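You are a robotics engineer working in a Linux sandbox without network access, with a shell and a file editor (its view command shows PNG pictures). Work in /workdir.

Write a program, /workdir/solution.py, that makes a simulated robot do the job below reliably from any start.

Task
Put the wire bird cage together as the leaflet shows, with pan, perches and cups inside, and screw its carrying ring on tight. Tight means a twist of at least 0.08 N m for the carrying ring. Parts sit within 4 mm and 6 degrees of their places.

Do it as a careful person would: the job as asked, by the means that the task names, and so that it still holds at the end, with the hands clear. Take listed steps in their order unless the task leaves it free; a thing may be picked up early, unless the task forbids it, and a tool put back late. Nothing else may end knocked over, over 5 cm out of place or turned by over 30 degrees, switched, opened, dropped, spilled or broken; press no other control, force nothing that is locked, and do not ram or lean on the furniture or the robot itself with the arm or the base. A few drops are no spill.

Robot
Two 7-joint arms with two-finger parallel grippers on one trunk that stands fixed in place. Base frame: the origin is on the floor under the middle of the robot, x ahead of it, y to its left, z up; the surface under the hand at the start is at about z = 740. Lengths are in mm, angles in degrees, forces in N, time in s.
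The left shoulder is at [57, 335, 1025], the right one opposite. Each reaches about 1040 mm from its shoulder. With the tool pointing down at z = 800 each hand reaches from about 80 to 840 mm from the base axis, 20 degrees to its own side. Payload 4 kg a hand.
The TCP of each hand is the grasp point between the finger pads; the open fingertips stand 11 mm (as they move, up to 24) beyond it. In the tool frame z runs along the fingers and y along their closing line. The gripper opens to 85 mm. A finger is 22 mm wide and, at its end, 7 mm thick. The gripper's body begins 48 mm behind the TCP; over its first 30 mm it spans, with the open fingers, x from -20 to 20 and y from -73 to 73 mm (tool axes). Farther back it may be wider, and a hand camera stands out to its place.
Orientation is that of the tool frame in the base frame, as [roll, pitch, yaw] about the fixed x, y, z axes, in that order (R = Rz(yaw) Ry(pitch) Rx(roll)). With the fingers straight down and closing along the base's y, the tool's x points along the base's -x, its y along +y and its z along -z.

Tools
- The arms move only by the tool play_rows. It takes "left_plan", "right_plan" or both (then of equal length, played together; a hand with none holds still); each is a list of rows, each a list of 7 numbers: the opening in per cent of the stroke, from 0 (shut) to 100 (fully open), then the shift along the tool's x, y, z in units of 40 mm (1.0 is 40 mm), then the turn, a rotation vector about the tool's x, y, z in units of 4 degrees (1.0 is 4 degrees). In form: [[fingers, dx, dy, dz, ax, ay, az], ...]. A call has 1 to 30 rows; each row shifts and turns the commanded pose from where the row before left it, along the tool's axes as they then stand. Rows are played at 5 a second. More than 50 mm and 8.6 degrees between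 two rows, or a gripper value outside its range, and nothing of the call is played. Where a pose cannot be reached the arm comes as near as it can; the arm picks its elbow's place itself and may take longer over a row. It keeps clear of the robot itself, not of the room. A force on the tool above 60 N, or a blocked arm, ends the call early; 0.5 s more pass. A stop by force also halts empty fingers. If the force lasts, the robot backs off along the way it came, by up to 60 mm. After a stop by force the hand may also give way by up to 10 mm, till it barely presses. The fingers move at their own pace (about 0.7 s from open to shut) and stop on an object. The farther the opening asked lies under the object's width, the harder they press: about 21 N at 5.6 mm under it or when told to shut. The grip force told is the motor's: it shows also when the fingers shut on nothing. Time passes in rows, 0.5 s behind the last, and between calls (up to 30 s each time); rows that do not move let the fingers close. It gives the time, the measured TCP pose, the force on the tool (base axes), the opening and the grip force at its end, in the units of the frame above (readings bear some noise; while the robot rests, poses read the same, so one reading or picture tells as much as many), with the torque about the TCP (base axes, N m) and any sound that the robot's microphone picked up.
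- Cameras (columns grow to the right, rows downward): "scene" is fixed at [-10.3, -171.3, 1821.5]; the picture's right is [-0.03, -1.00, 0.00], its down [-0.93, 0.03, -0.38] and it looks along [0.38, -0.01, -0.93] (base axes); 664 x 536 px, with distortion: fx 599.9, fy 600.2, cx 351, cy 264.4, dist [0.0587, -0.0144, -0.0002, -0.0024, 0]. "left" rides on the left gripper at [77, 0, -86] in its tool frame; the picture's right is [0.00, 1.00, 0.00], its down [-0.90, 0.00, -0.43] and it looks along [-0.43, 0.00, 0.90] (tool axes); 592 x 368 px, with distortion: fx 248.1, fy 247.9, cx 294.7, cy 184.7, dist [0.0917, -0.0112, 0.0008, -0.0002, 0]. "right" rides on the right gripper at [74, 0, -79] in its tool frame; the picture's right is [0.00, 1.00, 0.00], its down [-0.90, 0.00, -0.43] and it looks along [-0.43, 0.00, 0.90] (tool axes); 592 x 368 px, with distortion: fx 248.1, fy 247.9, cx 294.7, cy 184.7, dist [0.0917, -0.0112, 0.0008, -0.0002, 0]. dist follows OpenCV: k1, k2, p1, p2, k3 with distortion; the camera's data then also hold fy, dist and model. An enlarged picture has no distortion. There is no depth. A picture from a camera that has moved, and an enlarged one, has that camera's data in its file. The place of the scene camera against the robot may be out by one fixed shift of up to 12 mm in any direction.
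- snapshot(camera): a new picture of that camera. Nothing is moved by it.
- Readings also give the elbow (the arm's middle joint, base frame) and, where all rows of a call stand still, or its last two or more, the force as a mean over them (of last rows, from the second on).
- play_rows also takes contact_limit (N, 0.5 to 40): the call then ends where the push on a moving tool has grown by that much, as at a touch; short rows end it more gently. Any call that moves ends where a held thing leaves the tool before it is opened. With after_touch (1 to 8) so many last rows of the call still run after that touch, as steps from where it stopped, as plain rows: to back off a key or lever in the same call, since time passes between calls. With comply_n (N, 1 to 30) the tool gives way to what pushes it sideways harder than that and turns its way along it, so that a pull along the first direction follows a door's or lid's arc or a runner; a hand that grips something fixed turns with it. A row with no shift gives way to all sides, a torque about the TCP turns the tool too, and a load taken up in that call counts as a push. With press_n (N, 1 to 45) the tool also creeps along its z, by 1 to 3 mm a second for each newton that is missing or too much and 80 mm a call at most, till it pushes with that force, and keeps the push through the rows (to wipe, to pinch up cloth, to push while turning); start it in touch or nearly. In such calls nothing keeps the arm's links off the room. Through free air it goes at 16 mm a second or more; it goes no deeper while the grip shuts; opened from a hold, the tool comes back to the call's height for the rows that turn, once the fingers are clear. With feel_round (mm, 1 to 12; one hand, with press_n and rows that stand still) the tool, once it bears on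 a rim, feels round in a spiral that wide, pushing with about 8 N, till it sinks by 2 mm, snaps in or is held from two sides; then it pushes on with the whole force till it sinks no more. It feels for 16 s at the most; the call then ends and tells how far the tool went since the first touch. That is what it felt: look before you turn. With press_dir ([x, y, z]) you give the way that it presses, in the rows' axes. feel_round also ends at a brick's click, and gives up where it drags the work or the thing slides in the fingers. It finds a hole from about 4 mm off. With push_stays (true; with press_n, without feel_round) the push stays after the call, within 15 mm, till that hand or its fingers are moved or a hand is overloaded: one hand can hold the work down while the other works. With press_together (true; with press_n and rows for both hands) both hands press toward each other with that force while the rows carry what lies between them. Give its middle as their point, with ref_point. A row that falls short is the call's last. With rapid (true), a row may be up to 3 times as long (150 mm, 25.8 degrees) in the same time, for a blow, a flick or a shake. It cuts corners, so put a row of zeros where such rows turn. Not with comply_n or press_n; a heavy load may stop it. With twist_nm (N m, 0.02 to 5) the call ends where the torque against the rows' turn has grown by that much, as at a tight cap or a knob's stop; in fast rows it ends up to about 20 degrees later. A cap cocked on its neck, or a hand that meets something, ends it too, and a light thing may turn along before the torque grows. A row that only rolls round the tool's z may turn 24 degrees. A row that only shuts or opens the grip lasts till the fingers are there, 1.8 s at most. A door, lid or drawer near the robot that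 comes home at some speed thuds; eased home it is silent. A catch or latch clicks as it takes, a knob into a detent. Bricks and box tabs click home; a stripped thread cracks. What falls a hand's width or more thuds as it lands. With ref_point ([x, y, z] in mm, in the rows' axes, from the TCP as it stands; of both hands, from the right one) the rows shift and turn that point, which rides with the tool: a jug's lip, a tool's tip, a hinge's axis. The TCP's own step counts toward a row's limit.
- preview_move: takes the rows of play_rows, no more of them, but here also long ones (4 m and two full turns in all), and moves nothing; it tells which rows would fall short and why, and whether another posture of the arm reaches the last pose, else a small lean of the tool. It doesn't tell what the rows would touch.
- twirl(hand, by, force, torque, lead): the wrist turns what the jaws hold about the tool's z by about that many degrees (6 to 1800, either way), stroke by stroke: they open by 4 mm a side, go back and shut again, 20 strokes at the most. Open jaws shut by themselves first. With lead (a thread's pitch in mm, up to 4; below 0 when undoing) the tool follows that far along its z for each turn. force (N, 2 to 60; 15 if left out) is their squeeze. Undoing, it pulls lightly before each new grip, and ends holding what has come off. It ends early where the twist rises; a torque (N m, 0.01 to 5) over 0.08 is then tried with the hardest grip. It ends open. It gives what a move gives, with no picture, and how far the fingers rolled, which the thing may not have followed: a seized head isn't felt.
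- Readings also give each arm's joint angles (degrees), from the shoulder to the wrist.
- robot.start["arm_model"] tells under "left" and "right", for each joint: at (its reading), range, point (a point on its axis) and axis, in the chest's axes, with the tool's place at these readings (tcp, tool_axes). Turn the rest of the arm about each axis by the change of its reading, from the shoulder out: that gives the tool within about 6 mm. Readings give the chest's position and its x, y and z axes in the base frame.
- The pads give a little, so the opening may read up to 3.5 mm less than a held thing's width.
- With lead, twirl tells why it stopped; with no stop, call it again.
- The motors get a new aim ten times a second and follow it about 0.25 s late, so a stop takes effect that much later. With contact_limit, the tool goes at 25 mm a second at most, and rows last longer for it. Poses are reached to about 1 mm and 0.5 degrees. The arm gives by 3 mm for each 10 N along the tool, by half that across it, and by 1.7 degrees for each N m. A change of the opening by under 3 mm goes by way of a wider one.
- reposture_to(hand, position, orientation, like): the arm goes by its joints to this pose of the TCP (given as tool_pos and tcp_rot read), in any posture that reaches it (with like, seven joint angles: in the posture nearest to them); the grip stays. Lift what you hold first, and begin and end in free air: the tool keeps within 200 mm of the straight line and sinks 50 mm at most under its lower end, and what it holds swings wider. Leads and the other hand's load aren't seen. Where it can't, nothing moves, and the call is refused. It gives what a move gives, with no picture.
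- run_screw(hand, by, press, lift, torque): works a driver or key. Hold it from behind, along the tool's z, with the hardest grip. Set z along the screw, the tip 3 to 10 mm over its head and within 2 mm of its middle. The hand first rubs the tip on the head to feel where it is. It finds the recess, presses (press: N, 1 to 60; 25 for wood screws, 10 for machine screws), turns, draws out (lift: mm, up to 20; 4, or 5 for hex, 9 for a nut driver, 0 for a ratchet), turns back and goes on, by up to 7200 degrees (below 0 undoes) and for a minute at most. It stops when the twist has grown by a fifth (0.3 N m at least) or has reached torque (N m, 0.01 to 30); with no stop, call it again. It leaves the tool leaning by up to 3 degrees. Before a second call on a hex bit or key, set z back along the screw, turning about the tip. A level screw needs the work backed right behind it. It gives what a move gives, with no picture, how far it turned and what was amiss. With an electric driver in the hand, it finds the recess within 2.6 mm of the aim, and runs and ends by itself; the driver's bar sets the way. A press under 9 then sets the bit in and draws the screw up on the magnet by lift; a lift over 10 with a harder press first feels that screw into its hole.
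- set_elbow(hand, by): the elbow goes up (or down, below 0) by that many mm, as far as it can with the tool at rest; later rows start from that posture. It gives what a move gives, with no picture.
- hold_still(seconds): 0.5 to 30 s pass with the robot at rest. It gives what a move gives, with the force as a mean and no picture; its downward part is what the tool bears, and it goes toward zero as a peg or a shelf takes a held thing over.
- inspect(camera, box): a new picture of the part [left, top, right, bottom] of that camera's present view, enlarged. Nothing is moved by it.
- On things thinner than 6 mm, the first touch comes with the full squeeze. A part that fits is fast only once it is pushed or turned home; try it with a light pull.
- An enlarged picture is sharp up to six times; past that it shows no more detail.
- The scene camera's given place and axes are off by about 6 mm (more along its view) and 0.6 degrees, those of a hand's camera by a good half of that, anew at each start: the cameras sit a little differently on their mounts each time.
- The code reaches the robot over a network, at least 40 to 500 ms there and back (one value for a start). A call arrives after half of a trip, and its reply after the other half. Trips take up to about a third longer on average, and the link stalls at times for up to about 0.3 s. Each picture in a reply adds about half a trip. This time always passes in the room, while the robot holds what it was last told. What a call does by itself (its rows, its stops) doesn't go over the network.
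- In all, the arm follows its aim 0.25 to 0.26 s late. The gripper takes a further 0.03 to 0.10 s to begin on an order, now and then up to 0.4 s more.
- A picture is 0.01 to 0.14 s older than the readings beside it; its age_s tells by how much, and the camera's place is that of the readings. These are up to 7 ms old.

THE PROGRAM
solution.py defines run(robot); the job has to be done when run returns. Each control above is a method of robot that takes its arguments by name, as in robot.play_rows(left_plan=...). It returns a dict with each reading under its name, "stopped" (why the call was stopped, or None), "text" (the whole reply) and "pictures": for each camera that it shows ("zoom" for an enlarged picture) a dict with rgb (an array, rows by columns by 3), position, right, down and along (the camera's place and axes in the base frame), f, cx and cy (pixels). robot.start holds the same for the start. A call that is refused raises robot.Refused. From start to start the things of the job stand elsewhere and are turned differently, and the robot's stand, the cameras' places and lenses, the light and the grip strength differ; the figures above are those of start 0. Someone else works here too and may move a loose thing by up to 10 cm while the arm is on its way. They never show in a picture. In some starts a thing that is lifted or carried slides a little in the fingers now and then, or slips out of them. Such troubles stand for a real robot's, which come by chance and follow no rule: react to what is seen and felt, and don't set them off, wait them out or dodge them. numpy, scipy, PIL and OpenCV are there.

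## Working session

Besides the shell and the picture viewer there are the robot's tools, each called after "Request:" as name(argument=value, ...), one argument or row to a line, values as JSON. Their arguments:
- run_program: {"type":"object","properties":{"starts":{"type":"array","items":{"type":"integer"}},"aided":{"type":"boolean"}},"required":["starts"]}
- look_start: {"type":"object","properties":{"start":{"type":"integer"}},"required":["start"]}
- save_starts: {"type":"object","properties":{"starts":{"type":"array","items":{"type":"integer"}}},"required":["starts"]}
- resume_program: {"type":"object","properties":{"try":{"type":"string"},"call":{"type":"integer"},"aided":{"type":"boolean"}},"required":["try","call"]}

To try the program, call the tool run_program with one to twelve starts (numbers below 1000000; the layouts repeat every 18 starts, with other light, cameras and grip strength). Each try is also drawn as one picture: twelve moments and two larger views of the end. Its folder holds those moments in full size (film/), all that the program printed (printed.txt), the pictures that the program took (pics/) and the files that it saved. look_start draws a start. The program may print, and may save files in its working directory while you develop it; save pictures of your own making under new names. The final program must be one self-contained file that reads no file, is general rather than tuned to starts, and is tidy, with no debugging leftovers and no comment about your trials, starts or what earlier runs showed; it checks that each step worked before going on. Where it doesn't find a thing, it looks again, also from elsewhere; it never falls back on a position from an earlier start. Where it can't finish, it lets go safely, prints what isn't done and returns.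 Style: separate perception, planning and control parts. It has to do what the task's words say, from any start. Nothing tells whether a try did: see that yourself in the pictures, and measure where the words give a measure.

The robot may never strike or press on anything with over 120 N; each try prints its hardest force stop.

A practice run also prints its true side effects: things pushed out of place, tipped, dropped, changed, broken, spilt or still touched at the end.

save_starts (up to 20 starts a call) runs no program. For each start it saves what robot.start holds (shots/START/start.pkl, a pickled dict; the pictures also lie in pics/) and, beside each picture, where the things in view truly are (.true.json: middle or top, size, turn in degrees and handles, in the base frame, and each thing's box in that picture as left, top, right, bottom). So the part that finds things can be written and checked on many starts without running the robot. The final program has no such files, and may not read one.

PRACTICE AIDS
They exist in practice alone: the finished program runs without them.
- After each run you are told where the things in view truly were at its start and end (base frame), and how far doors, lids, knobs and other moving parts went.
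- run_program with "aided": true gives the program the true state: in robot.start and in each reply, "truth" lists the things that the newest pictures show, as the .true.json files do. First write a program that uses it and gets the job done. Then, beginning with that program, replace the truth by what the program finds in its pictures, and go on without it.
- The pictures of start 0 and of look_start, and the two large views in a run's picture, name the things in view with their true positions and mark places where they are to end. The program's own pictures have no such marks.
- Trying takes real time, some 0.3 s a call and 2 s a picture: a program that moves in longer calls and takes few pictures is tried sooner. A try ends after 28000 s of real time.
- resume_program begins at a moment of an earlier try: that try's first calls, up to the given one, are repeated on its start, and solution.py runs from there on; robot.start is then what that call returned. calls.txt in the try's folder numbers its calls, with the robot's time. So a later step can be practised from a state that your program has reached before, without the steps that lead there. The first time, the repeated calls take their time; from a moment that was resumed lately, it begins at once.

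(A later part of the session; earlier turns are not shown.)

Request:
run_program(
  starts=[160,161,162,163,164,165,166,167,168,169,170,171],
)

```text
start 160: the program ran to its end; ended at 916 s after 493 calls; force stops 0; side effects: none; picture: runs/040_start160/film.png
truly, at the start (base frame, mm): cage base middle [461.0, -170.0, 818.0], turned -90.0 degrees; tin pan middle [328.0, -378.0, 758.0], turned -177.0 degrees; cage roof middle [519.0, -426.0, 791.0], turned -89.0 degrees; long cage wall middle [565.0, 156.0, 819.0], turned -95.0 degrees; long cage wall middle [495.0, 162.0, 819.0], turned -95.0 degrees; ringed cage wall middle [418.0, 169.0, 817.0], turned -95.0 degrees; cage door wall middle [322.0, 177.0, 819.0], turned -95.0 degrees; wooden perch middle [343.0, 68.0, 764.0], turned -95.0 degrees; blue feed cup middle [264.0, -584.0, 757.0], turned -107.0 degrees; wooden perch middle [340.0, 25.0, 764.0], turned -95.0 degrees; blue feed cup middle [316.0, -656.0, 756.0], turned 84.0 degrees; carrying ring middle [494.0, -698.0, 765.0], turned -4.0 degrees; parts board middle [429.0, 133.0, 755.0], turned -95.0 degrees; leaflet middle [745.0, -138.0, 873.0], turned -88.0 degrees; parts board middle [445.0, -453.0, 744.0], turned -89.0 degrees
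truly, at the end (base frame, mm): cage base middle [460.0, -170.0, 818.0], turned -90.0 degrees; tin pan middle [460.0, -170.0, 763.0], turned -90.0 degrees; cage roof middle [460.0, -169.0, 930.0], turned -90.0 degrees; long cage wall middle [394.0, -170.0, 824.0], turned -90.0 degrees; long cage wall middle [527.0, -169.0, 824.0], turned 90.0 degrees; ringed cage wall middle [461.0, -250.0, 824.0], turned 0.0 degrees; cage door wall middle [460.0, -70.0, 824.0], turned -180.0 degrees; wooden perch middle [460.0, -130.0, 846.0], turned -90.0 degrees; blue feed cup middle [492.0, -246.0, 855.0], turned -2.0 degrees; wooden perch middle [460.0, -210.0, 846.0], turned -90.0 degrees; blue feed cup middle [431.0, -247.0, 855.0], turned 149.0 degrees; carrying ring middle [460.0, -169.0, 989.0], turned 103.0 degrees; parts board middle [445.0, -453.0, 744.0], turned -89.0 degrees
Setback: the perch does not go in.

start 161: the program ran to its end; ended at 812 s after 417 calls; force stops 0; side effects: none; picture: runs/040_start161/film.png
truly, at the start (base frame, mm): cage base middle [568.0, -165.0, 818.0], turned -88.0 degrees; tin pan middle [427.0, -435.0, 758.0], turned -90.0 degrees; cage roof middle [600.0, -445.0, 791.0], turned -90.0 degrees; long cage wall middle [650.0, 162.0, 819.0], turned -88.0 degrees; long cage wall middle [580.0, 160.0, 819.0], turned -88.0 degrees; ringed cage wall middle [502.0, 158.0, 817.0], turned -88.0 degrees; cage door wall middle [406.0, 155.0, 819.0], turned -88.0 degrees; wooden perch middle [440.0, 49.0, 764.0], turned -88.0 degrees; blue feed cup middle [623.0, -664.0, 756.0], turned -63.0 degrees; wooden perch middle [441.0, 6.0, 764.0], turned -88.0 degrees; blue feed cup middle [404.0, -249.0, 756.0],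 turned 29.0 degrees; carrying ring middle [432.0, -649.0, 765.0], turned -37.0 degrees; parts board middle [518.0, 123.0, 755.0], turned -88.0 degrees; parts board middle [525.0, -470.0, 744.0], turned -90.0 degrees
truly, at the end (base frame, mm): cage base middle [568.0, -164.0, 818.0], turned -88.0 degrees; tin pan middle [567.0, -163.0, 763.0], turned -87.0 degrees; cage roof middle [567.0, -164.0, 930.0], turned -88.0 degrees; long cage wall middle [502.0, -167.0, 824.0], turned -88.0 degrees; long cage wall middle [634.0, -162.0, 824.0], turned 92.0 degrees; ringed cage wall middle [565.0, -84.0, 824.0], turned -178.0 degrees; cage door wall middle [572.0, -264.0, 824.0], turned 2.0 degrees; wooden perch middle [567.0, -124.0, 846.0], turned -88.0 degrees; blue feed cup middle [534.0, -88.0, 855.0], turned -9.0 degrees; wooden perch middle [569.0, -204.0, 846.0], turned -88.0 degrees; blue feed cup middle [595.0, -85.0, 855.0], turned -11.0 degrees; carrying ring middle [567.0, -164.0, 989.0], turned 107.0 degrees; parts board middle [525.0, -470.0, 744.0], turned -90.0 degrees

start 162: the program ran to its end; ended at 809 s after 440 calls; force stops 0; side effects: none; picture: runs/040_start162/film.png
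truly, at the start (base frame, mm): cage base middle [468.0, -182.0, 818.0], turned -94.0 degrees; tin pan middle [327.0, -435.0, 758.0], turned -90.0 degrees; cage roof middle [534.0, -520.0, 791.0], turned -175.0 degrees; long cage wall middle [568.0, 143.0, 819.0], turned -98.0 degrees; long cage wall middle [499.0, 152.0, 819.0], turned -98.0 degrees; ringed cage wall middle [422.0, 163.0, 817.0], turned -98.0 degrees; cage door wall middle [327.0, 175.0, 819.0], turned -98.0 degrees; wooden perch middle [342.0, 65.0, 764.0], turned -98.0 degrees; blue feed cup middle [301.0, -643.0, 756.0], turned -180.0 degrees; wooden perch middle [336.0, 23.0, 764.0], turned -98.0 degrees; blue feed cup middle [285.0, -187.0, 756.0], turned -51.0 degrees; carrying ring middle [538.0, -713.0, 765.0], turned 26.0 degrees; parts board middle [431.0, 126.0, 755.0], turned -98.0 degrees; leaflet middle [738.0, -155.0, 873.0], turned -87.0 degrees; parts board middle [425.0, -470.0, 744.0], turned -90.0 degrees
truly, at the end (base frame, mm): cage base middle [469.0, -180.0, 818.0], turned -93.0 degrees; tin pan middle [468.0, -179.0, 763.0], turned -94.0 degrees; cage roof middle [469.0, -180.0, 930.0], turned -94.0 degrees; long cage wall middle [403.0, -177.0, 824.0], turned -93.0 degrees; long cage wall middle [535.0, -184.0, 824.0], turned 87.0 degrees; ringed cage wall middle [464.0, -260.0, 824.0], turned -3.0 degrees; cage door wall middle [475.0, -81.0, 824.0], turned 176.0 degrees; wooden perch middle [471.0, -141.0, 846.0], turned -93.0 degrees; blue feed cup middle [493.0, -258.0, 855.0], turned -138.0 degrees; wooden perch middle [468.0, -221.0, 846.0], turned -93.0 degrees; blue feed cup middle [433.0, -255.0, 855.0], turned -71.0 degrees; carrying ring middle [469.0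, -180.0, 989.0], turned 116.0 degrees; parts board middle [425.0, -470.0, 744.0], turned -90.0 degrees

start 163: the program ran to its end; ended at 1124 s after 683 calls; force stops 0; side effects: none; picture: runs/040_start163/film.png
truly, at the start (base frame, mm): cage base middle [532.0, -153.0, 818.0], turned -174.0 degrees; tin pan middle [377.0, -385.0, 758.0], turned -90.0 degrees; cage roof middle [550.0, -395.0, 791.0], turned -90.0 degrees; long cage wall middle [604.0, 208.0, 819.0], turned -95.0 degrees; long cage wall middle [534.0, 214.0, 819.0], turned -95.0 degrees; ringed cage wall middle [457.0, 222.0, 817.0], turned -95.0 degrees; cage door wall middle [361.0, 231.0, 819.0], turned -95.0 degrees; wooden perch middle [381.0, 121.0, 764.0], turned -95.0 degrees; blue feed cup middle [341.0, -618.0, 756.0], turned -104.0 degrees; wooden perch middle [377.0, 78.0, 764.0], turned -95.0 degrees; blue feed cup middle [365.0, -529.0, 765.0], turned -165.0 degrees; carrying ring middle [651.0, -609.0, 765.0], turned 166.0 degrees; parts board middle [467.0, 185.0, 755.0], turned -95.0 degrees; leaflet middle [795.0, -148.0, 873.0], turned -89.0 degrees; parts board middle [475.0, -420.0, 744.0], turned -90.0 degrees
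truly, at the end (base frame, mm): cage base middle [531.0, -152.0, 818.0], turned -173.0 degrees; tin pan middle [533.0, -155.0, 763.0], turned 7.0 degrees; cage roof middle [531.0, -152.0, 930.0], turned 7.0 degrees; long cage wall middle [538.0, -218.0, 824.0], turned 7.0 degrees; long cage wall middle [523.0, -87.0, 824.0], turned -173.0 degrees; ringed cage wall middle [611.0, -142.0, 824.0], turned 97.0 degrees; cage door wall middle [432.0, -164.0, 824.0], turned -83.0 degrees; wooden perch middle [491.0, -157.0, 846.0], turned -173.0 degrees; blue feed cup middle [612.0, -172.0, 855.0], turned -38.0 degrees; wooden perch middle [570.0, -146.0, 846.0], turned -173.0 degrees; blue feed cup middle [605.0, -113.0, 855.0], turned -109.0 degrees; carrying ring middle [531.0, -152.0, 989.0], turned -69.0 degrees; parts board middle [475.0, -420.0, 744.0], turned -90.0 degrees
Setback: the perch does not go in.
Setback: the perch does not go in.
Setback: the perch does not go in.
Setback: the perch does not go in.
Setback: the perch does not go in.
Setback: the perch does not go in.

start 164: the program ran to its end; ended at 853 s after 439 calls; force stops 0; side effects: none; picture: runs/040_start164/film.png
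truly, at the start (base frame, mm): cage base middle [449.0, -84.0, 818.0], turned -91.0 degrees; tin pan middle [342.0, -364.0, 758.0], turned -85.0 degrees; cage roof middle [575.0, -454.0, 789.0], turned 76.0 degrees; long cage wall middle [577.0, 297.0, 819.0], turned -88.0 degrees; long cage wall middle [507.0, 294.0, 819.0], turned -88.0 degrees; ringed cage wall middle [290.0, 5.0, 761.0], turned 85.0 degrees; cage door wall middle [334.0, 288.0, 819.0], turned -88.0 degrees; wooden perch middle [368.0, 182.0, 764.0], turned -88.0 degrees; blue feed cup middle [292.0, -159.0, 756.0], turned 20.0 degrees; wooden perch middle [369.0, 139.0, 764.0], turned -88.0 degrees; blue feed cup middle [391.0, -616.0, 756.0], turned 124.0 degrees; carrying ring middle [306.0, -546.0, 774.0], turned 23.0 degrees; leaflet middle [764.0, -27.0, 873.0], turned -90.0 degrees; parts board middle [445.0, 257.0, 755.0], turned -88.0 degrees; parts board middle [443.0, -390.0, 744.0], turned -85.0 degrees
truly, at the end (base frame, mm): cage base middle [449.0, -83.0, 818.0], turned -91.0 degrees; tin pan middle [448.0, -84.0, 763.0], turned -92.0 degrees; cage roof middle [450.0, -82.0, 930.0], turned 89.0 degrees; long cage wall middle [383.0, -82.0, 824.0], turned -91.0 degrees; long cage wall middle [516.0, -84.0, 824.0], turned 89.0 degrees; ringed cage wall middle [448.0, -163.0, 824.0], turned -1.0 degrees; cage door wall middle [452.0, 17.0, 824.0], turned 179.0 degrees; wooden perch middle [450.0, -123.0, 846.0], turned -91.0 degrees; blue feed cup middle [418.0, -160.0, 855.0], turned 78.0 degrees; wooden perch middle [450.0, -43.0, 846.0], turned -91.0 degrees; blue feed cup middle [478.0, -160.0, 855.0], turned 180.0 degrees; carrying ring middle [450.0, -82.0, 989.0],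 turned 118.0 degrees; parts board middle [443.0, -390.0, 744.0], turned -85.0 degrees

start 165: the program ran to its end; ended at 847 s after 431 calls; force stops 0; side effects: none; picture: runs/040_start165/film.png
truly, at the start (base frame, mm): cage base middle [395.0, -168.0, 818.0], turned -164.0 degrees; tin pan middle [351.0, -469.0, 758.0], turned -93.0 degrees; cage roof middle [568.0, -618.0, 789.0], turned 61.0 degrees; long cage wall middle [563.0, 176.0, 819.0], turned -89.0 degrees; long cage wall middle [493.0, 175.0, 819.0], turned -89.0 degrees; ringed cage wall middle [415.0, 174.0, 817.0], turned -89.0 degrees; cage door wall middle [319.0, 173.0, 819.0], turned -89.0 degrees; wooden perch middle [351.0, 66.0, 764.0], turned -89.0 degrees; blue feed cup middle [299.0, -640.0, 765.0], turned 13.0 degrees; wooden perch middle [352.0, 23.0, 764.0], turned -89.0 degrees; blue feed cup middle [380.0, -673.0, 756.0], turned 34.0 degrees; carrying ring middle [226.0, -453.0, 765.0], turned -89.0 degrees; parts board middle [430.0, 139.0, 755.0], turned -89.0 degrees; leaflet middle [754.0, -180.0, 873.0], turned -95.0 degrees; parts board middle [447.0, -509.0, 744.0], turned -93.0 degrees
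truly, at the end (base frame, mm): cage base middle [395.0, -168.0, 818.0], turned -164.0 degrees; tin pan middle [395.0, -168.0, 763.0], turned 16.0 degrees; cage roof middle [396.0, -168.0, 930.0], turned -164.0 degrees; long cage wall middle [377.0, -104.0, 824.0], turned -164.0 degrees; long cage wall middle [414.0, -231.0, 824.0], turned 16.0 degrees; ringed cage wall middle [319.0, -190.0, 824.0], turned -74.0 degrees; cage door wall middle [491.0, -140.0, 824.0], turned 106.0 degrees; wooden perch middle [434.0, -156.0, 846.0], turned -164.0 degrees; blue feed cup middle [314.0, -160.0, 855.0], turned 92.0 degrees; wooden perch middle [357.0, -178.0, 846.0], turned -164.0 degrees; blue feed cup middle [330.0, -218.0, 855.0], turned 107.0 degrees; carrying ring middle [396.0, -168.0, 989.0], turned 119.0 degrees; parts board middle [447.0, -509.0, 744.0], turned -93.0 degrees

start 166: the program ran to its end; ended at 873 s after 443 calls; force stops 0; side effects: none; picture: runs/040_start166/film.png
truly, at the start (base frame, mm): cage base middle [543.0, -194.0, 818.0], turned -175.0 degrees; tin pan middle [330.0, -371.0, 758.0], turned 91.0 degrees; cage roof middle [632.0, -503.0, 791.0], turned 169.0 degrees; long cage wall middle [609.0, 117.0, 819.0], turned -99.0 degrees; long cage wall middle [540.0, 127.0, 819.0], turned -99.0 degrees; ringed cage wall middle [463.0, 139.0, 817.0], turned -99.0 degrees; cage door wall middle [368.0, 153.0, 819.0], turned -99.0 degrees; wooden perch middle [382.0, 43.0, 764.0], turned -99.0 degrees; blue feed cup middle [289.0, -601.0, 757.0], turned 91.0 degrees; wooden perch middle [376.0, 0.0, 764.0], turned -99.0 degrees; blue feed cup middle [601.0, -697.0, 756.0], turned -79.0 degrees; carrying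 ring middle [388.0, -723.0, 765.0], turned 158.0 degrees; parts board middle [472.0, 102.0, 755.0], turned -99.0 degrees
truly, at the end (base frame, mm): cage base middle [543.0, -195.0, 818.0], turned -174.0 degrees; tin pan middle [542.0, -193.0, 763.0], turned 6.0 degrees; cage roof middle [543.0, -194.0, 930.0], turned -175.0 degrees; long cage wall middle [536.0, -128.0, 824.0], turned -174.0 degrees; long cage wall middle [549.0, -260.0, 824.0], turned 6.0 degrees; ringed cage wall middle [464.0, -203.0, 824.0], turned -84.0 degrees; cage door wall middle [643.0, -184.0, 824.0], turned 96.0 degrees; wooden perch middle [503.0, -198.0, 846.0], turned -174.0 degrees; blue feed cup middle [464.0, -172.0, 855.0], turned 175.0 degrees; wooden perch middle [583.0, -190.0, 846.0], turned -174.0 degrees; blue feed cup middle [470.0, -233.0, 855.0], turned -34.0 degrees; carrying ring middle [543.0, -194.0, 989.0], turned -70.0 degrees; parts board middle [475.0, -470.0, 744.0], turned -90.0 degrees

start 167: the program ran to its end; ended at 875 s after 454 calls; force stops 0; side effects: none; picture: runs/040_start167/film.png
truly, at the start (base frame, mm): cage base middle [579.0, -26.0, 818.0], turned 179.0 degrees; tin pan middle [419.0, -378.0, 758.0], turned -86.0 degrees; cage roof middle [593.0, -376.0, 791.0], turned -86.0 degrees; long cage wall middle [652.0, 283.0, 819.0], turned -87.0 degrees; long cage wall middle [582.0, 280.0, 819.0], turned -87.0 degrees; ringed cage wall middle [504.0, 276.0, 817.0], turned -87.0 degrees; cage door wall middle [408.0, 271.0, 819.0], turned -87.0 degrees; wooden perch middle [444.0, 166.0, 764.0], turned -87.0 degrees; blue feed cup middle [518.0, -616.0, 756.0], turned -161.0 degrees; wooden perch middle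 [446.0, 123.0, 764.0], turned -87.0 degrees; blue feed cup middle [699.0, -592.0, 756.0], turned 70.0 degrees; carrying ring middle [546.0, -547.0, 774.0], turned -105.0 degrees; parts board middle [520.0, 242.0, 755.0], turned -87.0 degrees; leaflet middle [823.0, -43.0, 873.0], turned -87.0 degrees; parts board middle [519.0, -406.0, 744.0], turned -86.0 degrees
truly, at the end (base frame, mm): cage base middle [579.0, -26.0, 818.0], turned 179.0 degrees; tin pan middle [579.0, -27.0, 763.0], turned -2.0 degrees; cage roof middle [580.0, -26.0, 930.0], turned -2.0 degrees; long cage wall middle [578.0, -92.0, 824.0], turned -1.0 degrees; long cage wall middle [581.0, 41.0, 824.0], turned 179.0 degrees; ringed cage wall middle [500.0, -24.0, 824.0], turned -91.0 degrees; cage door wall middle [679.0, -28.0, 824.0], turned 89.0 degrees; wooden perch middle [540.0, -24.0, 846.0], turned 179.0 degrees; blue feed cup middle [504.0, 6.0, 855.0], turned -72.0 degrees; wooden perch middle [620.0, -26.0, 846.0], turned 179.0 degrees; blue feed cup middle [502.0, -55.0, 855.0], turned 119.0 degrees; carrying ring middle [580.0, -26.0, 989.0], turned 117.0 degrees; parts board middle [519.0, -406.0, 744.0], turned -86.0 degrees

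start 168: the program ran to its end; ended at 793 s after 454 calls; force stops 0; side effects: none; picture: runs/040_start168/film.png
truly, at the start (base frame, mm): cage base middle [349.0, -173.0, 818.0], turned -105.0 degrees; tin pan middle [327.0, -435.0, 758.0], turned -90.0 degrees; cage roof middle [500.0, -445.0, 791.0], turned -90.0 degrees; long cage wall middle [553.0, 155.0, 819.0], turned -91.0 degrees; long cage wall middle [483.0, 156.0, 819.0], turned -91.0 degrees; ringed cage wall middle [405.0, 158.0, 817.0], turned -91.0 degrees; cage door wall middle [309.0, 160.0, 819.0], turned -91.0 degrees; wooden perch middle [336.0, 53.0, 764.0], turned -91.0 degrees; blue feed cup middle [528.0, -719.0, 756.0], turned 165.0 degrees; wooden perch middle [335.0, 10.0, 764.0], turned -91.0 degrees; blue feed cup middle [339.0, -567.0, 765.0], turned -153.0 degrees; carrying ring middle [374.0, -673.0, 765.0], turned 14.0 degrees; parts board middle [418.0, 123.0, 755.0], turned -91.0 degrees; leaflet middle [774.0, -126.0, 873.0], turned -78.0 degrees; parts board middle [425.0, -470.0, 744.0], turned -90.0 degrees
truly, at the end (base frame, mm): cage base middle [349.0, -173.0, 818.0], turned -105.0 degrees; tin pan middle [349.0, -174.0, 763.0], turned -105.0 degrees; cage roof middle [349.0, -173.0, 930.0], turned -105.0 degrees; long cage wall middle [285.0, -156.0, 824.0], turned -105.0 degrees; long cage wall middle [413.0, -190.0, 824.0], turned 75.0 degrees; ringed cage wall middle [329.0, -251.0, 824.0], turned -15.0 degrees; cage door wall middle [374.0, -77.0, 824.0], turned 165.0 degrees; wooden perch middle [359.0, -134.0, 846.0], turned -105.0 degrees; blue feed cup middle [358.0, -256.0, 855.0], turned -139.0 degrees; wooden perch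 middle [339.0, -212.0, 846.0], turned -105.0 degrees; blue feed cup middle [301.0, -241.0, 855.0], turned -90.0 degrees; carrying ring middle [349.0, -173.0, 989.0], turned -150.0 degrees; parts board middle [425.0, -470.0, 744.0], turned -90.0 degrees
Setback: the carrying ring has slipped out of the fingers.

start 169: the program ran to its end; ended at 810 s after 446 calls; force stops 0; side effects: none; picture: runs/040_start169/film.png
truly, at the start (base frame, mm): cage base middle [380.0, -169.0, 818.0], turned -163.0 degrees; tin pan middle [351.0, -429.0, 758.0], turned -90.0 degrees; cage roof middle [524.0, -440.0, 791.0], turned -90.0 degrees; long cage wall middle [576.0, 152.0, 819.0], turned -95.0 degrees; long cage wall middle [506.0, 158.0, 819.0], turned -95.0 degrees; ringed cage wall middle [428.0, 165.0, 817.0], turned -95.0 degrees; cage door wall middle [333.0, 173.0, 819.0], turned -95.0 degrees; wooden perch middle [353.0, 64.0, 764.0], turned -95.0 degrees; blue feed cup middle [380.0, -574.0, 765.0], turned -91.0 degrees; wooden perch middle [350.0, 21.0, 764.0], turned -95.0 degrees; blue feed cup middle [442.0, -687.0, 756.0], turned 127.0 degrees; carrying ring middle [436.0, -647.0, 756.0], turned 28.0 degrees; parts board middle [439.0, 129.0, 755.0], turned -95.0 degrees; leaflet middle [769.0, -205.0, 873.0], turned -89.0 degrees
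truly, at the end (base frame, mm): cage base middle [381.0, -169.0, 818.0], turned -163.0 degrees; tin pan middle [380.0, -169.0, 763.0], turned 16.0 degrees; cage roof middle [380.0, -168.0, 930.0], turned 17.0 degrees; long cage wall middle [362.0, -106.0, 824.0], turned -163.0 degrees; long cage wall middle [400.0, -232.0, 824.0], turned 17.0 degrees; ringed cage wall middle [304.0, -192.0, 824.0], turned -73.0 degrees; cage door wall middle [477.0, -140.0, 824.0], turned 107.0 degrees; wooden perch middle [419.0, -157.0, 846.0], turned -163.0 degrees; blue feed cup middle [316.0, -220.0, 855.0], turned -30.0 degrees; wooden perch middle [343.0, -181.0, 846.0], turned -163.0 degrees; blue feed cup middle [299.0, -163.0, 855.0], turned -145.0 degrees; carrying ring middle [380.0, -168.0, 989.0], turned 121.0 degrees; parts board middle [449.0, -464.0, 744.0], turned -90.0 degrees

start 170: the program ran to its end; ended at 863 s after 460 calls; force stops 0; side effects: none; picture: runs/040_start170/film.png
truly, at the start (base frame, mm): cage base middle [463.0, -165.0, 818.0], turned 169.0 degrees; tin pan middle [346.0, -440.0, 758.0], turned -93.0 degrees; cage roof middle [518.0, -460.0, 791.0], turned -93.0 degrees; long cage wall middle [550.0, 177.0, 819.0], turned -82.0 degrees; long cage wall middle [481.0, 168.0, 819.0], turned -82.0 degrees; ringed cage wall middle [404.0, 158.0, 817.0], turned -82.0 degrees; cage door wall middle [309.0, 145.0, 819.0], turned -82.0 degrees; wooden perch middle [353.0, 43.0, 764.0], turned -82.0 degrees; blue feed cup middle [245.0, -566.0, 756.0], turned -23.0 degrees; wooden perch middle [358.0, 1.0, 764.0], turned -82.0 degrees; blue feed cup middle [387.0, -648.0, 756.0], turned 55.0 degrees; carrying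 ring middle [436.0, -706.0, 765.0], turned 39.0 degrees; parts board middle [423.0, 125.0, 755.0], turned -82.0 degrees; leaflet middle [770.0, -184.0, 873.0], turned -94.0 degrees
truly, at the end (base frame, mm): cage base middle [463.0, -165.0, 818.0], turned 169.0 degrees; tin pan middle [464.0, -165.0, 763.0], turned -11.0 degrees; cage roof middle [463.0, -165.0, 930.0], turned -11.0 degrees; long cage wall middle [450.0, -230.0, 824.0], turned -11.0 degrees; long cage wall middle [475.0, -100.0, 824.0], turned 169.0 degrees; ringed cage wall middle [384.0, -150.0, 824.0], turned -101.0 degrees; cage door wall middle [561.0, -184.0, 824.0], turned 79.0 degrees; wooden perch middle [502.0, -173.0, 846.0], turned 169.0 degrees; blue feed cup middle [393.0, -121.0, 855.0], turned -53.0 degrees; wooden perch middle [423.0, -157.0, 846.0], turned 169.0 degrees; blue feed cup middle [382.0, -180.0, 855.0], turned 121.0 degrees; carrying ring middle [463.0, -165.0, 989.0], turned 109.0 degrees; parts board middle [442.0, -481.0, 744.0], turned -93.0 degrees

start 171: the program ran to its end; ended at 1062 s after 499 calls; force stops 0; side effects: none; picture: runs/040_start171/film.png
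truly, at the start (base frame, mm): cage base middle [540.0, -184.0, 818.0], turned 83.0 degrees; tin pan middle [379.0, -445.0, 758.0], turned -91.0 degrees; cage roof middle [552.0, -459.0, 791.0], turned -91.0 degrees; long cage wall middle [623.0, 141.0, 819.0], turned -95.0 degrees; long cage wall middle [553.0, 147.0, 819.0], turned -95.0 degrees; ringed cage wall middle [475.0, 153.0, 817.0], turned -95.0 degrees; cage door wall middle [380.0, 161.0, 819.0], turned -95.0 degrees; wooden perch middle [401.0, 51.0, 764.0], turned -95.0 degrees; blue feed cup middle [282.0, -580.0, 757.0], turned -123.0 degrees; wooden perch middle [398.0, 9.0, 764.0], turned -95.0 degrees; blue feed cup middle [349.0, -680.0, 756.0], turned 152.0 degrees; carrying ring middle [536.0, -623.0, 774.0], turned -177.0 degrees; parts board middle [487.0, 117.0, 755.0], turned -95.0 degrees; parts board middle [476.0, -482.0, 744.0], turned -91.0 degrees; leaflet middle [825.0, -177.0, 873.0], turned -90.0 degrees
truly, at the end (base frame, mm): cage base middle [540.0, -184.0, 818.0], turned 83.0 degrees; tin pan middle [538.0, -183.0, 763.0], turned -97.0 degrees; cage roof middle [540.0, -184.0, 930.0], turned -97.0 degrees; long cage wall middle [475.0, -175.0, 824.0], turned -97.0 degrees; long cage wall middle [605.0, -192.0, 824.0], turned 83.0 degrees; ringed cage wall middle [550.0, -104.0, 824.0], turned 173.0 degrees; cage door wall middle [528.0, -284.0, 824.0], turned -7.0 degrees; wooden perch middle [546.0, -144.0, 846.0], turned -97.0 degrees; blue feed cup middle [520.0, -103.0, 855.0], turned 19.0 degrees; wooden perch middle [535.0, -223.0, 846.0], turned -97.0 degrees; blue feed cup middle [580.0, -111.0, 855.0], turned -141.0 degrees; carrying ring middle [540.0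, -184.0, 989.0], turned -68.0 degrees; parts board middle [476.0, -482.0, 744.0], turned -91.0 degrees
Setback: the roof has slipped out of the fingers.
Setback: the carrying ring has slipped out of the fingers.
```

```bash
cd /workdir; grep -n "^!!\|^##" runs/040_start163/log.txt | sed -n 17,75p | cut -c1-170; echo; grep -n "^!!\|^##" runs/040_start160/log.txt | grep -A14 "plan perch" | cut -c1-170
```

```text
127:## plan pan right grip 1 cost 1.15 from [ 375.63 -386.29  747.2 ] yaw 90.03 lean 0.54 to [ 0.  0. 14.] yaw 0.00 lean 0.00
161:## landed [ 0.68  0.36 -0.47  0.49 -0.19 -0.3 ] [-0.8  0.3  2.5]
165:## centre 0.97 [ 1.47 -1.66  0.  ]
173:## centre 0.95 [ 1.52 -3.25 -0.  ]
186:## check pan 0.95 [ 0.66 -1.96 -1.19  0.03  0.13 -0.23]
187:## DONE call 101 t 196.0 real 537
189:## plan long wall left grip 2 cost 0.78 from [524.82 215.27 752.59] yaw -95.30 lean 4.28 to [ 0. 70. 14.] yaw 180.00 lean 0.00
229:## landed [1.23 0.73 0.61 0.38 0.08 0.1 ] [ 0.1 -0.4  4.9]
237:## check long wall 0.97 [ 0.38 -0.12  0.44 -0.18  0.   -0.01]
238:## DONE call 134 t 247.1 real 623
240:## plan long wall left grip 7 cost 2.13 from [594.5  208.95 752.34] yaw -95.28 lean 4.23 to [  0. -70.  14.] yaw 0.00 lean 0.00
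288:## landed [ 1.07 -0.35  0.64 -0.08 -0.25  0.15] [-0.4  1.5  3.5]
296:## check long wall 0.93 [ 0.61 -0.05  0.85  0.22  0.06  0.11]
297:## DONE call 167 t 304.4 real 732
299:## plan door wall right grip 1 cost 0.61 from [355.61 230.71 751.43] yaw -95.33 lean 4.45 to [-100.    0.   14.] yaw -90.00 lean 0.00
342:## landed [-1.12  1.39  0.96  0.03  0.3   0.03] [-0.6  0.4  4.8]
350:## check door wall 0.87 [-0.17  0.81  0.01  0.14  0.29  0.25]
351:## DONE call 199 t 365.3 real 842
353:## plan ringed wall left grip 3 cost 1.54 from [429.47 223.6  751.01] yaw -95.25 lean 5.88 to [100.  -0.  14.] yaw 90.00 lean 0.00
398:## landed [-0.   -0.4   1.43 -0.66  0.1   0.14] [1.2 0.7 4.2]
406:## check ringed wall 0.75 [ 0.54 -1.2   1.05 -0.54 -0.11 -0.18]
407:## DONE call 233 t 426.6 real 948
409:## plan perch right grip 0 cost 1.29 from [380.98 121.08 766.54] yaw -95.36 lean 89.85 to [ 40.   0. 105.] yaw 180.00 lean 90.00
439:## landed [-0.21  5.6  -0.61  1.74 -0.26 -0.41] [-1.4 -0.7  3.6]
440:## stuck [-0.21  5.6  -0.61  1.74 -0.26 -0.41]
456:## landed [-0.49  4.78  1.53 -0.53 -0.17 -0.08] [-0.9 -1.6  4.4]
457:## stuck [-0.49  4.78  1.53 -0.53 -0.17 -0.08]
473:## landed [-0.77  4.5   1.05 -0.17 -0.04  0.32] [-0.7 -1.2  2.7]
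474:## stuck [-0.77  4.5   1.05 -0.17 -0.04  0.32]
476:!! Setback: the perch does not go in.
495:## landed [-0.51  4.95  1.52  0.26 -0.12 -0.18] [-1.2 -0.6  4.1]
496:## stuck [-0.51  4.95  1.52  0.26 -0.12 -0.18]
512:## landed [-0.54  4.72  1.25 -0.19 -0.04  0.16] [-1.2 -1.1  4.4]
513:## stuck [-0.54  4.72  1.25 -0.19 -0.04  0.16]
529:## landed [-0.14  4.56  1.21 -0.52  0.11  0.09] [-0.1 -0.2  2.8]
530:## stuck [-0.14  4.56  1.21 -0.52  0.11  0.09]
532:!! Setback: the perch does not go in.
551:## landed [-0.55  4.23  1.68 -0.72  0.   -0.02] [-0.7 -0.1  3.4]
552:## stuck [-0.55  4.23  1.68 -0.72  0.   -0.02]
568:## landed [-0.55  5.03  1.72  0.5  -0.04 -0.2 ] [-1.5 -1.3  4.4]
569:## stuck [-0.55  5.03  1.72  0.5  -0.04 -0.2 ]
585:## landed [-0.4   4.71  1.37 -0.31 -0.01 -0.05] [-1.4 -1.1  5.2]
586:## stuck [-0.4   4.71  1.37 -0.31 -0.01 -0.05]
588:!! Setback: the perch does not go in.
602:## plan perch right grip 0 cost 1.42 from [376.88  78.09 766.42] yaw -95.40 lean 89.83 to [ 40.   0. 105.] yaw 180.00 lean 90.00
629:## landed [-0.33  5.07  0.96  0.21 -0.2  -0.11] [-0.8 -1.2  3.6]
630:## stuck [-0.33  5.07  0.96  0.21 -0.2  -0.11]
646:## landed [-0.75  5.23  0.78  0.96 -0.25  0.03] [-2.4 -0.5  4.6]
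647:## stuck [-0.75  5.23  0.78  0.96 -0.25  0.03]
663:## landed [-0.31  4.99  1.08  0.13 -0.15  0.03] [-1.7 -1.4  4.5]
664:## stuck [-0.31  4.99  1.08  0.13 -0.15  0.03]
666:!! Setback: the perch does not go in.
684:## landed [-0.3   4.24  1.62 -0.56  0.1  -0.25] [-1.  -0.7  2.7]
685:## stuck [-0.3   4.24  1.62 -0.56  0.1  -0.25]
702:## landed [ 0.04  4.38  1.23  0.09  0.31 -0.06] [-0.9 -1.2  4.2]
703:## stuck [ 0.04  4.38  1.23  0.09  0.31 -0.06]
719:## landed [-0.44  4.52  2.14 -0.28  0.16  0.  ] [-0.9 -1.1  4.3]
720:## stuck [-0.44  4.52  2.14 -0.28  0.16  0.  ]
722:!! Setback: the perch does not go in.

417:## plan perch right grip 0 cost 1.30 from [343.33  66.95 766.06] yaw -94.84 lean 90.02 to [ 40.   0. 105.] yaw 0.00 lean 90.00
446:## landed [-0.05  4.57  1.61  2.9   0.67  0.23] [ 0.  -1.   3.4]
447:## stuck [-0.05  4.57  1.61  2.9   0.67  0.23]
463:## landed [-0.43  7.54  0.27  2.09 -0.39  0.11] [ 0.6 -0.8  4. ]
464:## stuck [-0.43  7.54  0.27  2.09 -0.39  0.11]
480:## landed [-0.51  3.74  1.51  0.2   0.24  0.06] [ 0.  -0.3  4.2]
481:## stuck [-0.51  3.74  1.51  0.2   0.24  0.06]
483:!! Setback: the perch does not go in.
497:## landed [ 0.07  2.19 -0.1   0.59  0.16  0.06] [-0.5 -0.1  3.6]
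506:## check perch 0.91 [ 0.27 -0.11 -0.19 -0.49 -0.18 -0.  ]
507:## DONE call 295 t 510.7 real 1080
509:## plan perch right grip 0 cost 1.36 from [339.52  24.08 766.01] yaw -94.85 lean 89.99 to [-40.   0. 105.] yaw 0.00 lean 90.00
541:## landed [-0.34 -1.39 -2.28  4.62 -0.18 -0.28] [-0.6  0.8  3.3]
550:## check perch 0.83 [ 0.24 -0.92 -0.59 -1.4  -0.21  0.  ]
551:## DONE call 317 t 543.4 real 1139
553:## plan cup right grip 0 cost 0.06 from [ 315.82 -656.01  741.73] yaw -5.35 lean 0.13 to [-77.3  30.   99. ] yaw 180.00 lean 0.00
574:## landed [ 0.32  0.14 -1.76  0.39  0.18  0.07] [-0.5 -0.1  4.9]
583:## check cup 0.81 [-0.3  -0.06 -0.05  0.03 -0.22 -0.  ]
584:## DONE call 336 t 571.4 real 1185
586:## plan cup right grip H4 cost 3.48 from [ 278.39 -583.78  752.57] yaw -90.80 lean 64.20 to [529.92  30.7  751.93] yaw 150.00 lean 0.00
612:## plan cup right grip 0 cost 0.07 from [530.09  30.31 751.93] yaw 149.96 lean 0.16 to [-77.3 -30.   99. ] yaw 180.00 lean 0.00
634:## landed [-0.34  0.3  -1.06  0.02  0.13 -0.15] [-0.7  0.6  3.8]
643:## check cup 0.82 [-0.51  0.26 -0.17 -0.06 -0.4  -0.  ]
644:## DONE call 376 t 649.8 real 1316
646:## plan roof right grip 3 cost 0.08 from [ 518.31 -426.13  750.68] yaw 91.43 lean 0.12 to [  0.   0. 148.] yaw 0.00 lean 0.00
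688:## landed [-0.3  -0.19 -0.17 -0.37  0.03 -0.04] [0.8 0.1 3.3]
```

```bash
cd /workdir; sed -n 409,475p runs/040_start163/log.txt | cut -c1-200; grep -n "^!!\|^##" runs/040_start163/log.txt | sed -n 76,100p | cut -c1-170
```

```text
## plan perch right grip 0 cost 1.29 from [380.98 121.08 766.54] yaw -95.36 lean 89.85 to [ 40.   0. 105.] yaw 180.00 lean 90.00
>> pick cpu 122
234  preview_move {'left_plan': 18}   every row is in reach
235 433.0 play_rows {'left_plan': 18}  l [481.8, 501.7, 1138.3] [179.7, 0.3, -0.1] F[0.1, -0.2, 0.3] M[-0.01, -0.01, 0.0] gap 22.8 J[-20, 20, 4, 65, -2, 96, 24]  left joints allow a turn about the too
236  preview_move {'right_plan': 22}   every row is in reach
237 440.7 play_rows {'right_plan': 30}  r [416.6, 23.4, 913.4] [175.4, -4.4, 106.4] F[-0.3, -0.3, 1.2] M[0.02, -0.03, 0.0] gap 28.0 J[20, 34, -36, 93, 23, 54, 42]  right joints allow a turn about the 
238 443.9 play_rows {'right_plan': 13}  r [380.3, 121.4, 835.6] [-179.5, -0.1, 174.5] F[-0.8, -0.6, -0.5] M[0.03, 0.01, 0.03] gap 28.0 J[31, 54, -47, 78, 41, 66, 91]  right joints allow a turn about t
239 445.3 set_elbow {'hand': 'right', 'by': 33.41831881500184}  r [380.2, 121.4, 836.4] [-179.6, -0.1, 174.5] F[0.8, 0.5, 0.8] M[0.01, 0.0, 0.01] gap 28.0 J[37, 49, -32, 79, 28, 60, 100]  
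240  inspect {'camera': 'right', 'box': [110, 53, 486, 288]}   
  fit 101 PERCH q=0.96 n=189 [381.02 121.3  767.06] yaw -95.45 lean 88.51 moved [-0.21  0.52 -0.03 -1.34 -0.08 -0.  ] ['v067_c240r']
241 447.0 play_rows {'right_plan': 4, 'comply_n': 30.0}  r [382.0, 121.5, 806.3] [-179.5, -1.4, 174.5] F[0.4, -1.1, 0.6] M[0.0, 0.01, 0.01] gap 28.0 J[37, 52, -32, 79, 29, 58, 100]  right joints allow
242 448.7 play_rows {'right_plan': 5, 'comply_n': 30.0, 'contact_limit': 4}  r [381.5, 121.3, 779.2] [-179.5, -1.4, 174.6] F[1.1, -0.3, 0.8] M[0.02, 0.02, -0.02] gap 28.0 J[37, 55, -31, 80, 30, 55, 99
243 450.3 play_rows {'right_plan': 5, 'press_n': 2.5, 'press_dir': [-0.024432178152653153, 0.008723930538352825, 0.9996634242117088]}  r [381.6, 121.3, 774.4] [-179.5, -1.4, 174.6] F[0.2, 0.8, 0.3] M[
244 451.5 play_rows {'right_plan': 1}  r [381.6, 121.4, 774.4] [-179.5, -1.4, 174.6] F[1.0, -1.3, -0.2] M[0.0, -0.04, -0.01] gap 9.9 J[38, 55, -31, 80, 30, 54, 99]  right joints allow a turn about the
245 453.1 play_rows {'right_plan': 5, 'comply_n': 30.0}  r [381.7, 121.6, 819.9] [-179.6, -1.4, 174.5] F[-0.6, -0.8, 0.1] M[0.01, 0.0, 0.0] gap 9.9 J[37, 52, -33, 78, 28, 59, 100]  right joints allow 
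>> set_in cpu 124
246  preview_move {'right_plan': 19}   every row is in reach
247 459.1 play_rows {'right_plan': 19}  r [573.9, -176.7, 930.1] [-179.3, -0.2, 97.4] F[-0.3, 0.0, -0.7] M[0.0, 0.01, 0.0] gap 9.9 J[6, 38, -18, 76, 12, 68, 72]  right joints allow a turn about the to
248  inspect {'camera': 'right', 'box': [47, 54, 552, 368]}   
249  inspect {'camera': 'right', 'box': [0, 0, 573, 356]}   
  fit 102 PERCH q=0.93 n=123 [ 573.77 -177.21  923.68] yaw -172.83 lean 92.59 moved [ 0.02  0.94 -0.89  2.88 -0.17  0.  ] ['v068_c248r']
  fit 103 BASE q=0.68 n=600 [ 529.87 -152.82  740.89] yaw 6.79 lean 0.39 moved [ 1.43  0.9  -0.4  -0.09 -0.15 -0.34] ['v069_c249r']
250 461.0 play_rows {'right_plan': 3, 'comply_n': 30.0}  r [570.4, -146.7, 918.0] [-179.6, -2.1, 96.8] F[0.0, 0.4, -0.6] M[0.01, 0.0, 0.01] gap 9.9 J[8, 39, -19, 77, 10, 66, 70]  right joints allow a 
>> lower cpu 126
251 464.4 play_rows {'right_plan': 11, 'comply_n': 30.0, 'contact_limit': 3}  r [570.1, -147.5, 856.5] [-179.7, -2.1, 96.9] F[0.0, 0.6, 0.3] M[-0.03, 0.0, 0.0] gap 9.9 J[8, 43, -18, 82, 12, 57, 69] ST
252 466.2 play_rows {'right_plan': 6, 'press_n': 4, 'press_dir': [-0.03664370870655629, 0.005232447325535907, 0.9993146952322952]}  r [570.4, -147.3, 855.9] [-179.7, -1.9, 96.8] F[-1.4, -0.7, 3.6] M[-
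253  inspect {'camera': 'right', 'box': [50, 58, 549, 368]}   
254  inspect {'camera': 'right', 'box': [0, 0, 592, 368]}   
  fit 104 PERCH q=0.92 n=119 [ 570.39 -148.74  849.56] yaw -173.48 lean 91.92 moved [ 0.03  0.08 -1.14  1.03 -0.06  0.  ] ['v070_c253r']
  fit 105 BASE q=0.70 n=600 [ 529.24 -153.36  739.4 ] yaw 6.77 lean 0.65 moved [-0.68 -0.46 -1.49 -0.06  0.25 -0.02] ['v071_c254r']
## landed [-0.21  5.6  -0.61  1.74 -0.26 -0.41] [-1.4 -0.7  3.6]
## stuck [-0.21  5.6  -0.61  1.74 -0.26 -0.41]
255 468.5 play_rows {'right_plan': 5, 'comply_n': 30.0}  r [569.9, -147.5, 914.1] [-179.7, -2.2, 96.8] F[-0.5, -0.3, 0.0] M[-0.03, 0.03, -0.03] gap 9.9 J[8, 39, -19, 77, 11, 65, 70]  right joints allo
256  preview_move {'right_plan': 3}   every row is in reach
257 469.9 play_rows {'right_plan': 3}  r [574.1, -175.4, 924.0] [-179.2, -3.8, 96.9] F[-1.1, 0.3, 0.1] M[0.01, -0.01, 0.0] gap 9.9 J[3, 38, -20, 77, 9, 66, 74]  right joints allow a turn about the too
258  inspect {'camera': 'right', 'box': [53, 62, 546, 368]}   
259  inspect {'camera': 'right', 'box': [0, 0, 560, 348]}   
  fit 106 PERCH q=0.97 n=121 [ 573.87 -175.48  917.77] yaw -173.33 lean 89.71 moved [ 0.01  0.15  1.16 -0.32  0.01 -0.  ] ['v072_c258r']
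  fit 107 BASE q=0.72 n=600 [ 529.63 -153.17  740.36] yaw 6.72 lean 0.64 moved [ 0.41  0.14  0.96 -0.06 -0.03 -0.05] ['v073_c259r']
260 471.9 play_rows {'right_plan': 3, 'comply_n': 30.0}  r [570.2, -147.1, 916.7] [-179.2, -3.7, 97.0] F[1.4, 0.2, 0.2] M[-0.01, -0.03, -0.01] gap 9.9 J[6, 39, -20, 77, 10, 66, 71]  right joints allow
>> lower cpu 127
261 475.2 play_rows {'right_plan': 11, 'comply_n': 30.0, 'contact_limit': 3}  r [570.8, -147.1, 857.2] [-179.2, -3.7, 97.0] F[0.5, -0.2, -0.6] M[-0.01, -0.01, -0.01] gap 9.9 J[7, 44, -19, 81, 11, 57, 
262 477.0 play_rows {'right_plan': 6, 'press_n': 4, 'press_dir': [-0.06453230825295797, 0.013933077825565958, 0.9978183454586568]}  r [570.8, -147.0, 855.6] [-179.3, -3.5, 96.9] F[-0.9, -1.6, 4.4] M[-
263  inspect {'camera': 'right', 'box': [50, 58, 549, 368]}   
264  inspect {'camera': 'right', 'box': [0, 0, 592, 368]}   
  fit 108 PERCH q=0.86 n=132 [ 570.56 -146.5   848.11] yaw -173.34 lean 89.81 moved [-0.06 -1.27  0.62 -0.2   0.01 -0.  ] ['v074_c263r']
  fit 109 BASE q=0.71 n=600 [ 529.3  -153.63  738.83] yaw 6.83 lean 0.77 moved [-0.37 -0.41 -1.53 -0.1   0.1   0.11] ['v075_c264r']
## landed [-0.49  4.78  1.53 -0.53 -0.17 -0.08] [-0.9 -1.6  4.4]
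## stuck [-0.49  4.78  1.53 -0.53 -0.17 -0.08]
265 479.2 play_rows {'right_plan': 5, 'comply_n': 30.0}  r [570.0, -147.7, 915.0] [-179.2, -3.7, 97.0] F[-0.7, -0.3, -0.3] M[0.02, 0.01, -0.03] gap 9.9 J[6, 40, -20, 77, 10, 65, 71]  right joints allo
266  preview_move {'right_plan': 3}   every row is in reach
267 480.6 play_rows {'right_plan': 3}  r [573.1, -177.0, 925.7] [-179.0, -3.2, 96.9] F[-0.5, -0.7, -0.3] M[0.03, 0.02, 0.01] gap 9.9 J[3, 38, -20, 77, 10, 67, 74]  right joints allow a turn about the 
268  inspect {'camera': 'right', 'box': [49, 56, 551, 368]}   
269  inspect {'camera': 'right', 'box': [0, 0, 564, 351]}   
  fit 110 PERCH q=0.88 n=130 [ 572.91 -177.09  918.62] yaw -173.28 lean 90.52 moved [-0.01  0.42 -0.55  0.42  0.04 -0.  ] ['v076_c268r']
  fit 111 BASE q=0.69 n=600 [ 529.54 -153.4   740.02] yaw 6.68 lean 0.65 moved [ 0.25  0.19  1.19  0.04 -0.12 -0.16] ['v077_c269r']
270 482.6 play_rows {'right_plan': 3, 'comply_n': 30.0}  r [570.9, -147.6, 917.5] [-179.0, -3.2, 97.0] F[-0.1, -0.8, -0.5] M[0.03, 0.0, 0.0] gap 9.9 J[7, 40, -20, 76, 10, 66, 71]  right joints allow a
>> lower cpu 128
271 486.0 play_rows {'right_plan': 11, 'comply_n': 30.0, 'contact_limit': 3}  r [570.6, -147.7, 855.6] [-179.0, -3.2, 97.0] F[-0.5, -0.3, 0.2] M[0.04, -0.04, 0.01] gap 9.9 J[7, 44, -19, 81, 12, 58, 70
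272 487.8 play_rows {'right_plan': 6, 'press_n': 4, 'press_dir': [-0.0558215049931638, 0.0174251940200558, 0.9982886968175396]}  r [570.6, -147.7, 855.6] [-179.0, -3.2, 97.0] F[-0.7, -1.2, 2.7] M[0.02
273  inspect {'camera': 'right', 'box': [50, 58, 549, 368]}   
274  inspect {'camera': 'right', 'box': [0, 0, 592, 368]}   
  fit 112 PERCH q=0.86 n=128 [ 570.32 -147.12  848.04] yaw -173.11 lean 90.14 moved [ 0.   -0.48  0.68 -0.38  0.07 -0.  ] ['v078_c273r']
  fit 113 BASE q=0.71 n=600 [ 528.91 -153.8   738.98] yaw 6.93 lean 0.67 moved [-0.66 -0.32 -1.05 -0.01  0.02  0.25] ['v079_c274r']
## landed [-0.77  4.5   1.05 -0.17 -0.04  0.32] [-0.7 -1.2  2.7]
## stuck [-0.77  4.5   1.05 -0.17 -0.04  0.32]
275 490.1 play_rows {'right_plan': 5, 'comply_n': 30.0}  r [570.8, -147.6, 915.4] [-179.0, -3.2, 97.0] F[0.3, 0.8, -0.2] M[0.01, -0.02, 0.01] gap 9.9 J[6, 40, -20, 76, 10, 66, 70]  right joints allow 
741:## landed [-0.61  4.59  0.83 -0.   -0.01 -0.27] [-0.7 -0.6  4.3]
742:## stuck [-0.61  4.59  0.83 -0.   -0.01 -0.27]
764:## landed [-0.04  4.05  0.62 -0.47  0.18 -0.35] [-1.2 -1.   3.8]
765:## stuck [-0.04  4.05  0.62 -0.47  0.18 -0.35]
781:## landed [-0.42  4.5   1.48 -0.4   0.21 -0.17] [-1.8 -1.1  3.2]
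782:## stuck [-0.42  4.5   1.48 -0.4   0.21 -0.17]
784:!! Setback: the perch does not go in.
798:## plan perch left grip 0 cost 2.03 from [381.17 120.92 766.54] yaw -95.14 lean 90.08 to [-40.   0. 105.] yaw 0.00 lean 90.00
826:## landed [-0.24  4.36 -0.45  2.7   0.1  -0.06] [-1.2  0.2  5.3]
827:## stuck [-0.24  4.36 -0.45  2.7   0.1  -0.06]
845:## landed [ 0.66  1.49  2.58 -0.41  0.13 -0.13] [-1.2  0.8  4.2]
854:## check perch 0.99 [ 0.08  0.45 -0.22 -0.01  0.05 -0.  ]
855:## DONE call 496 t 759.1 real 1535
857:## plan perch right grip 1 cost 2.30 from [377.15  78.77 766.42] yaw -95.53 lean 89.65 to [ 40.   0. 105.] yaw 180.00 lean 90.00
886:## landed [-0.05  2.94 -0.11  1.81 -0.03  0.34] [-1.  -1.1  3.4]
887:## stuck [-0.05  2.94 -0.11  1.81 -0.03  0.34]
905:## landed [ 0.43  2.06  0.59  0.56 -0.12 -0.07] [-0.8  0.1  3.9]
914:## check perch 0.97 [ 0.54 -0.45  1.32  0.03 -0.15  0.  ]
915:## DONE call 529 t 809.6 real 1611
917:## plan cup right grip 0 cost 0.10 from [ 341.53 -617.79  740.94] yaw 5.95 lean 0.25 to [ 77.3 -30.   99. ] yaw 180.00 lean 0.00
938:## landed [-0.17  0.17 -0.93  0.24 -0.08  0.08] [-0.4 -0.9  4.3]
947:## check cup 0.83 [-0.12 -0.61 -1.94 -0.51 -0.27  0.  ]
948:## DONE call 548 t 839.6 real 1658
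950:## plan cup right grip 0 cost 0.18 from [ 365.07 -529.05  750.33] yaw 10.27 lean 0.20 to [77.3 30.  99. ] yaw 180.00 lean 0.00
971:## landed [ 0.23 -0.07  0.59 -0.22 -0.01  0.09] [-1.2 -1.3  4.6]
```

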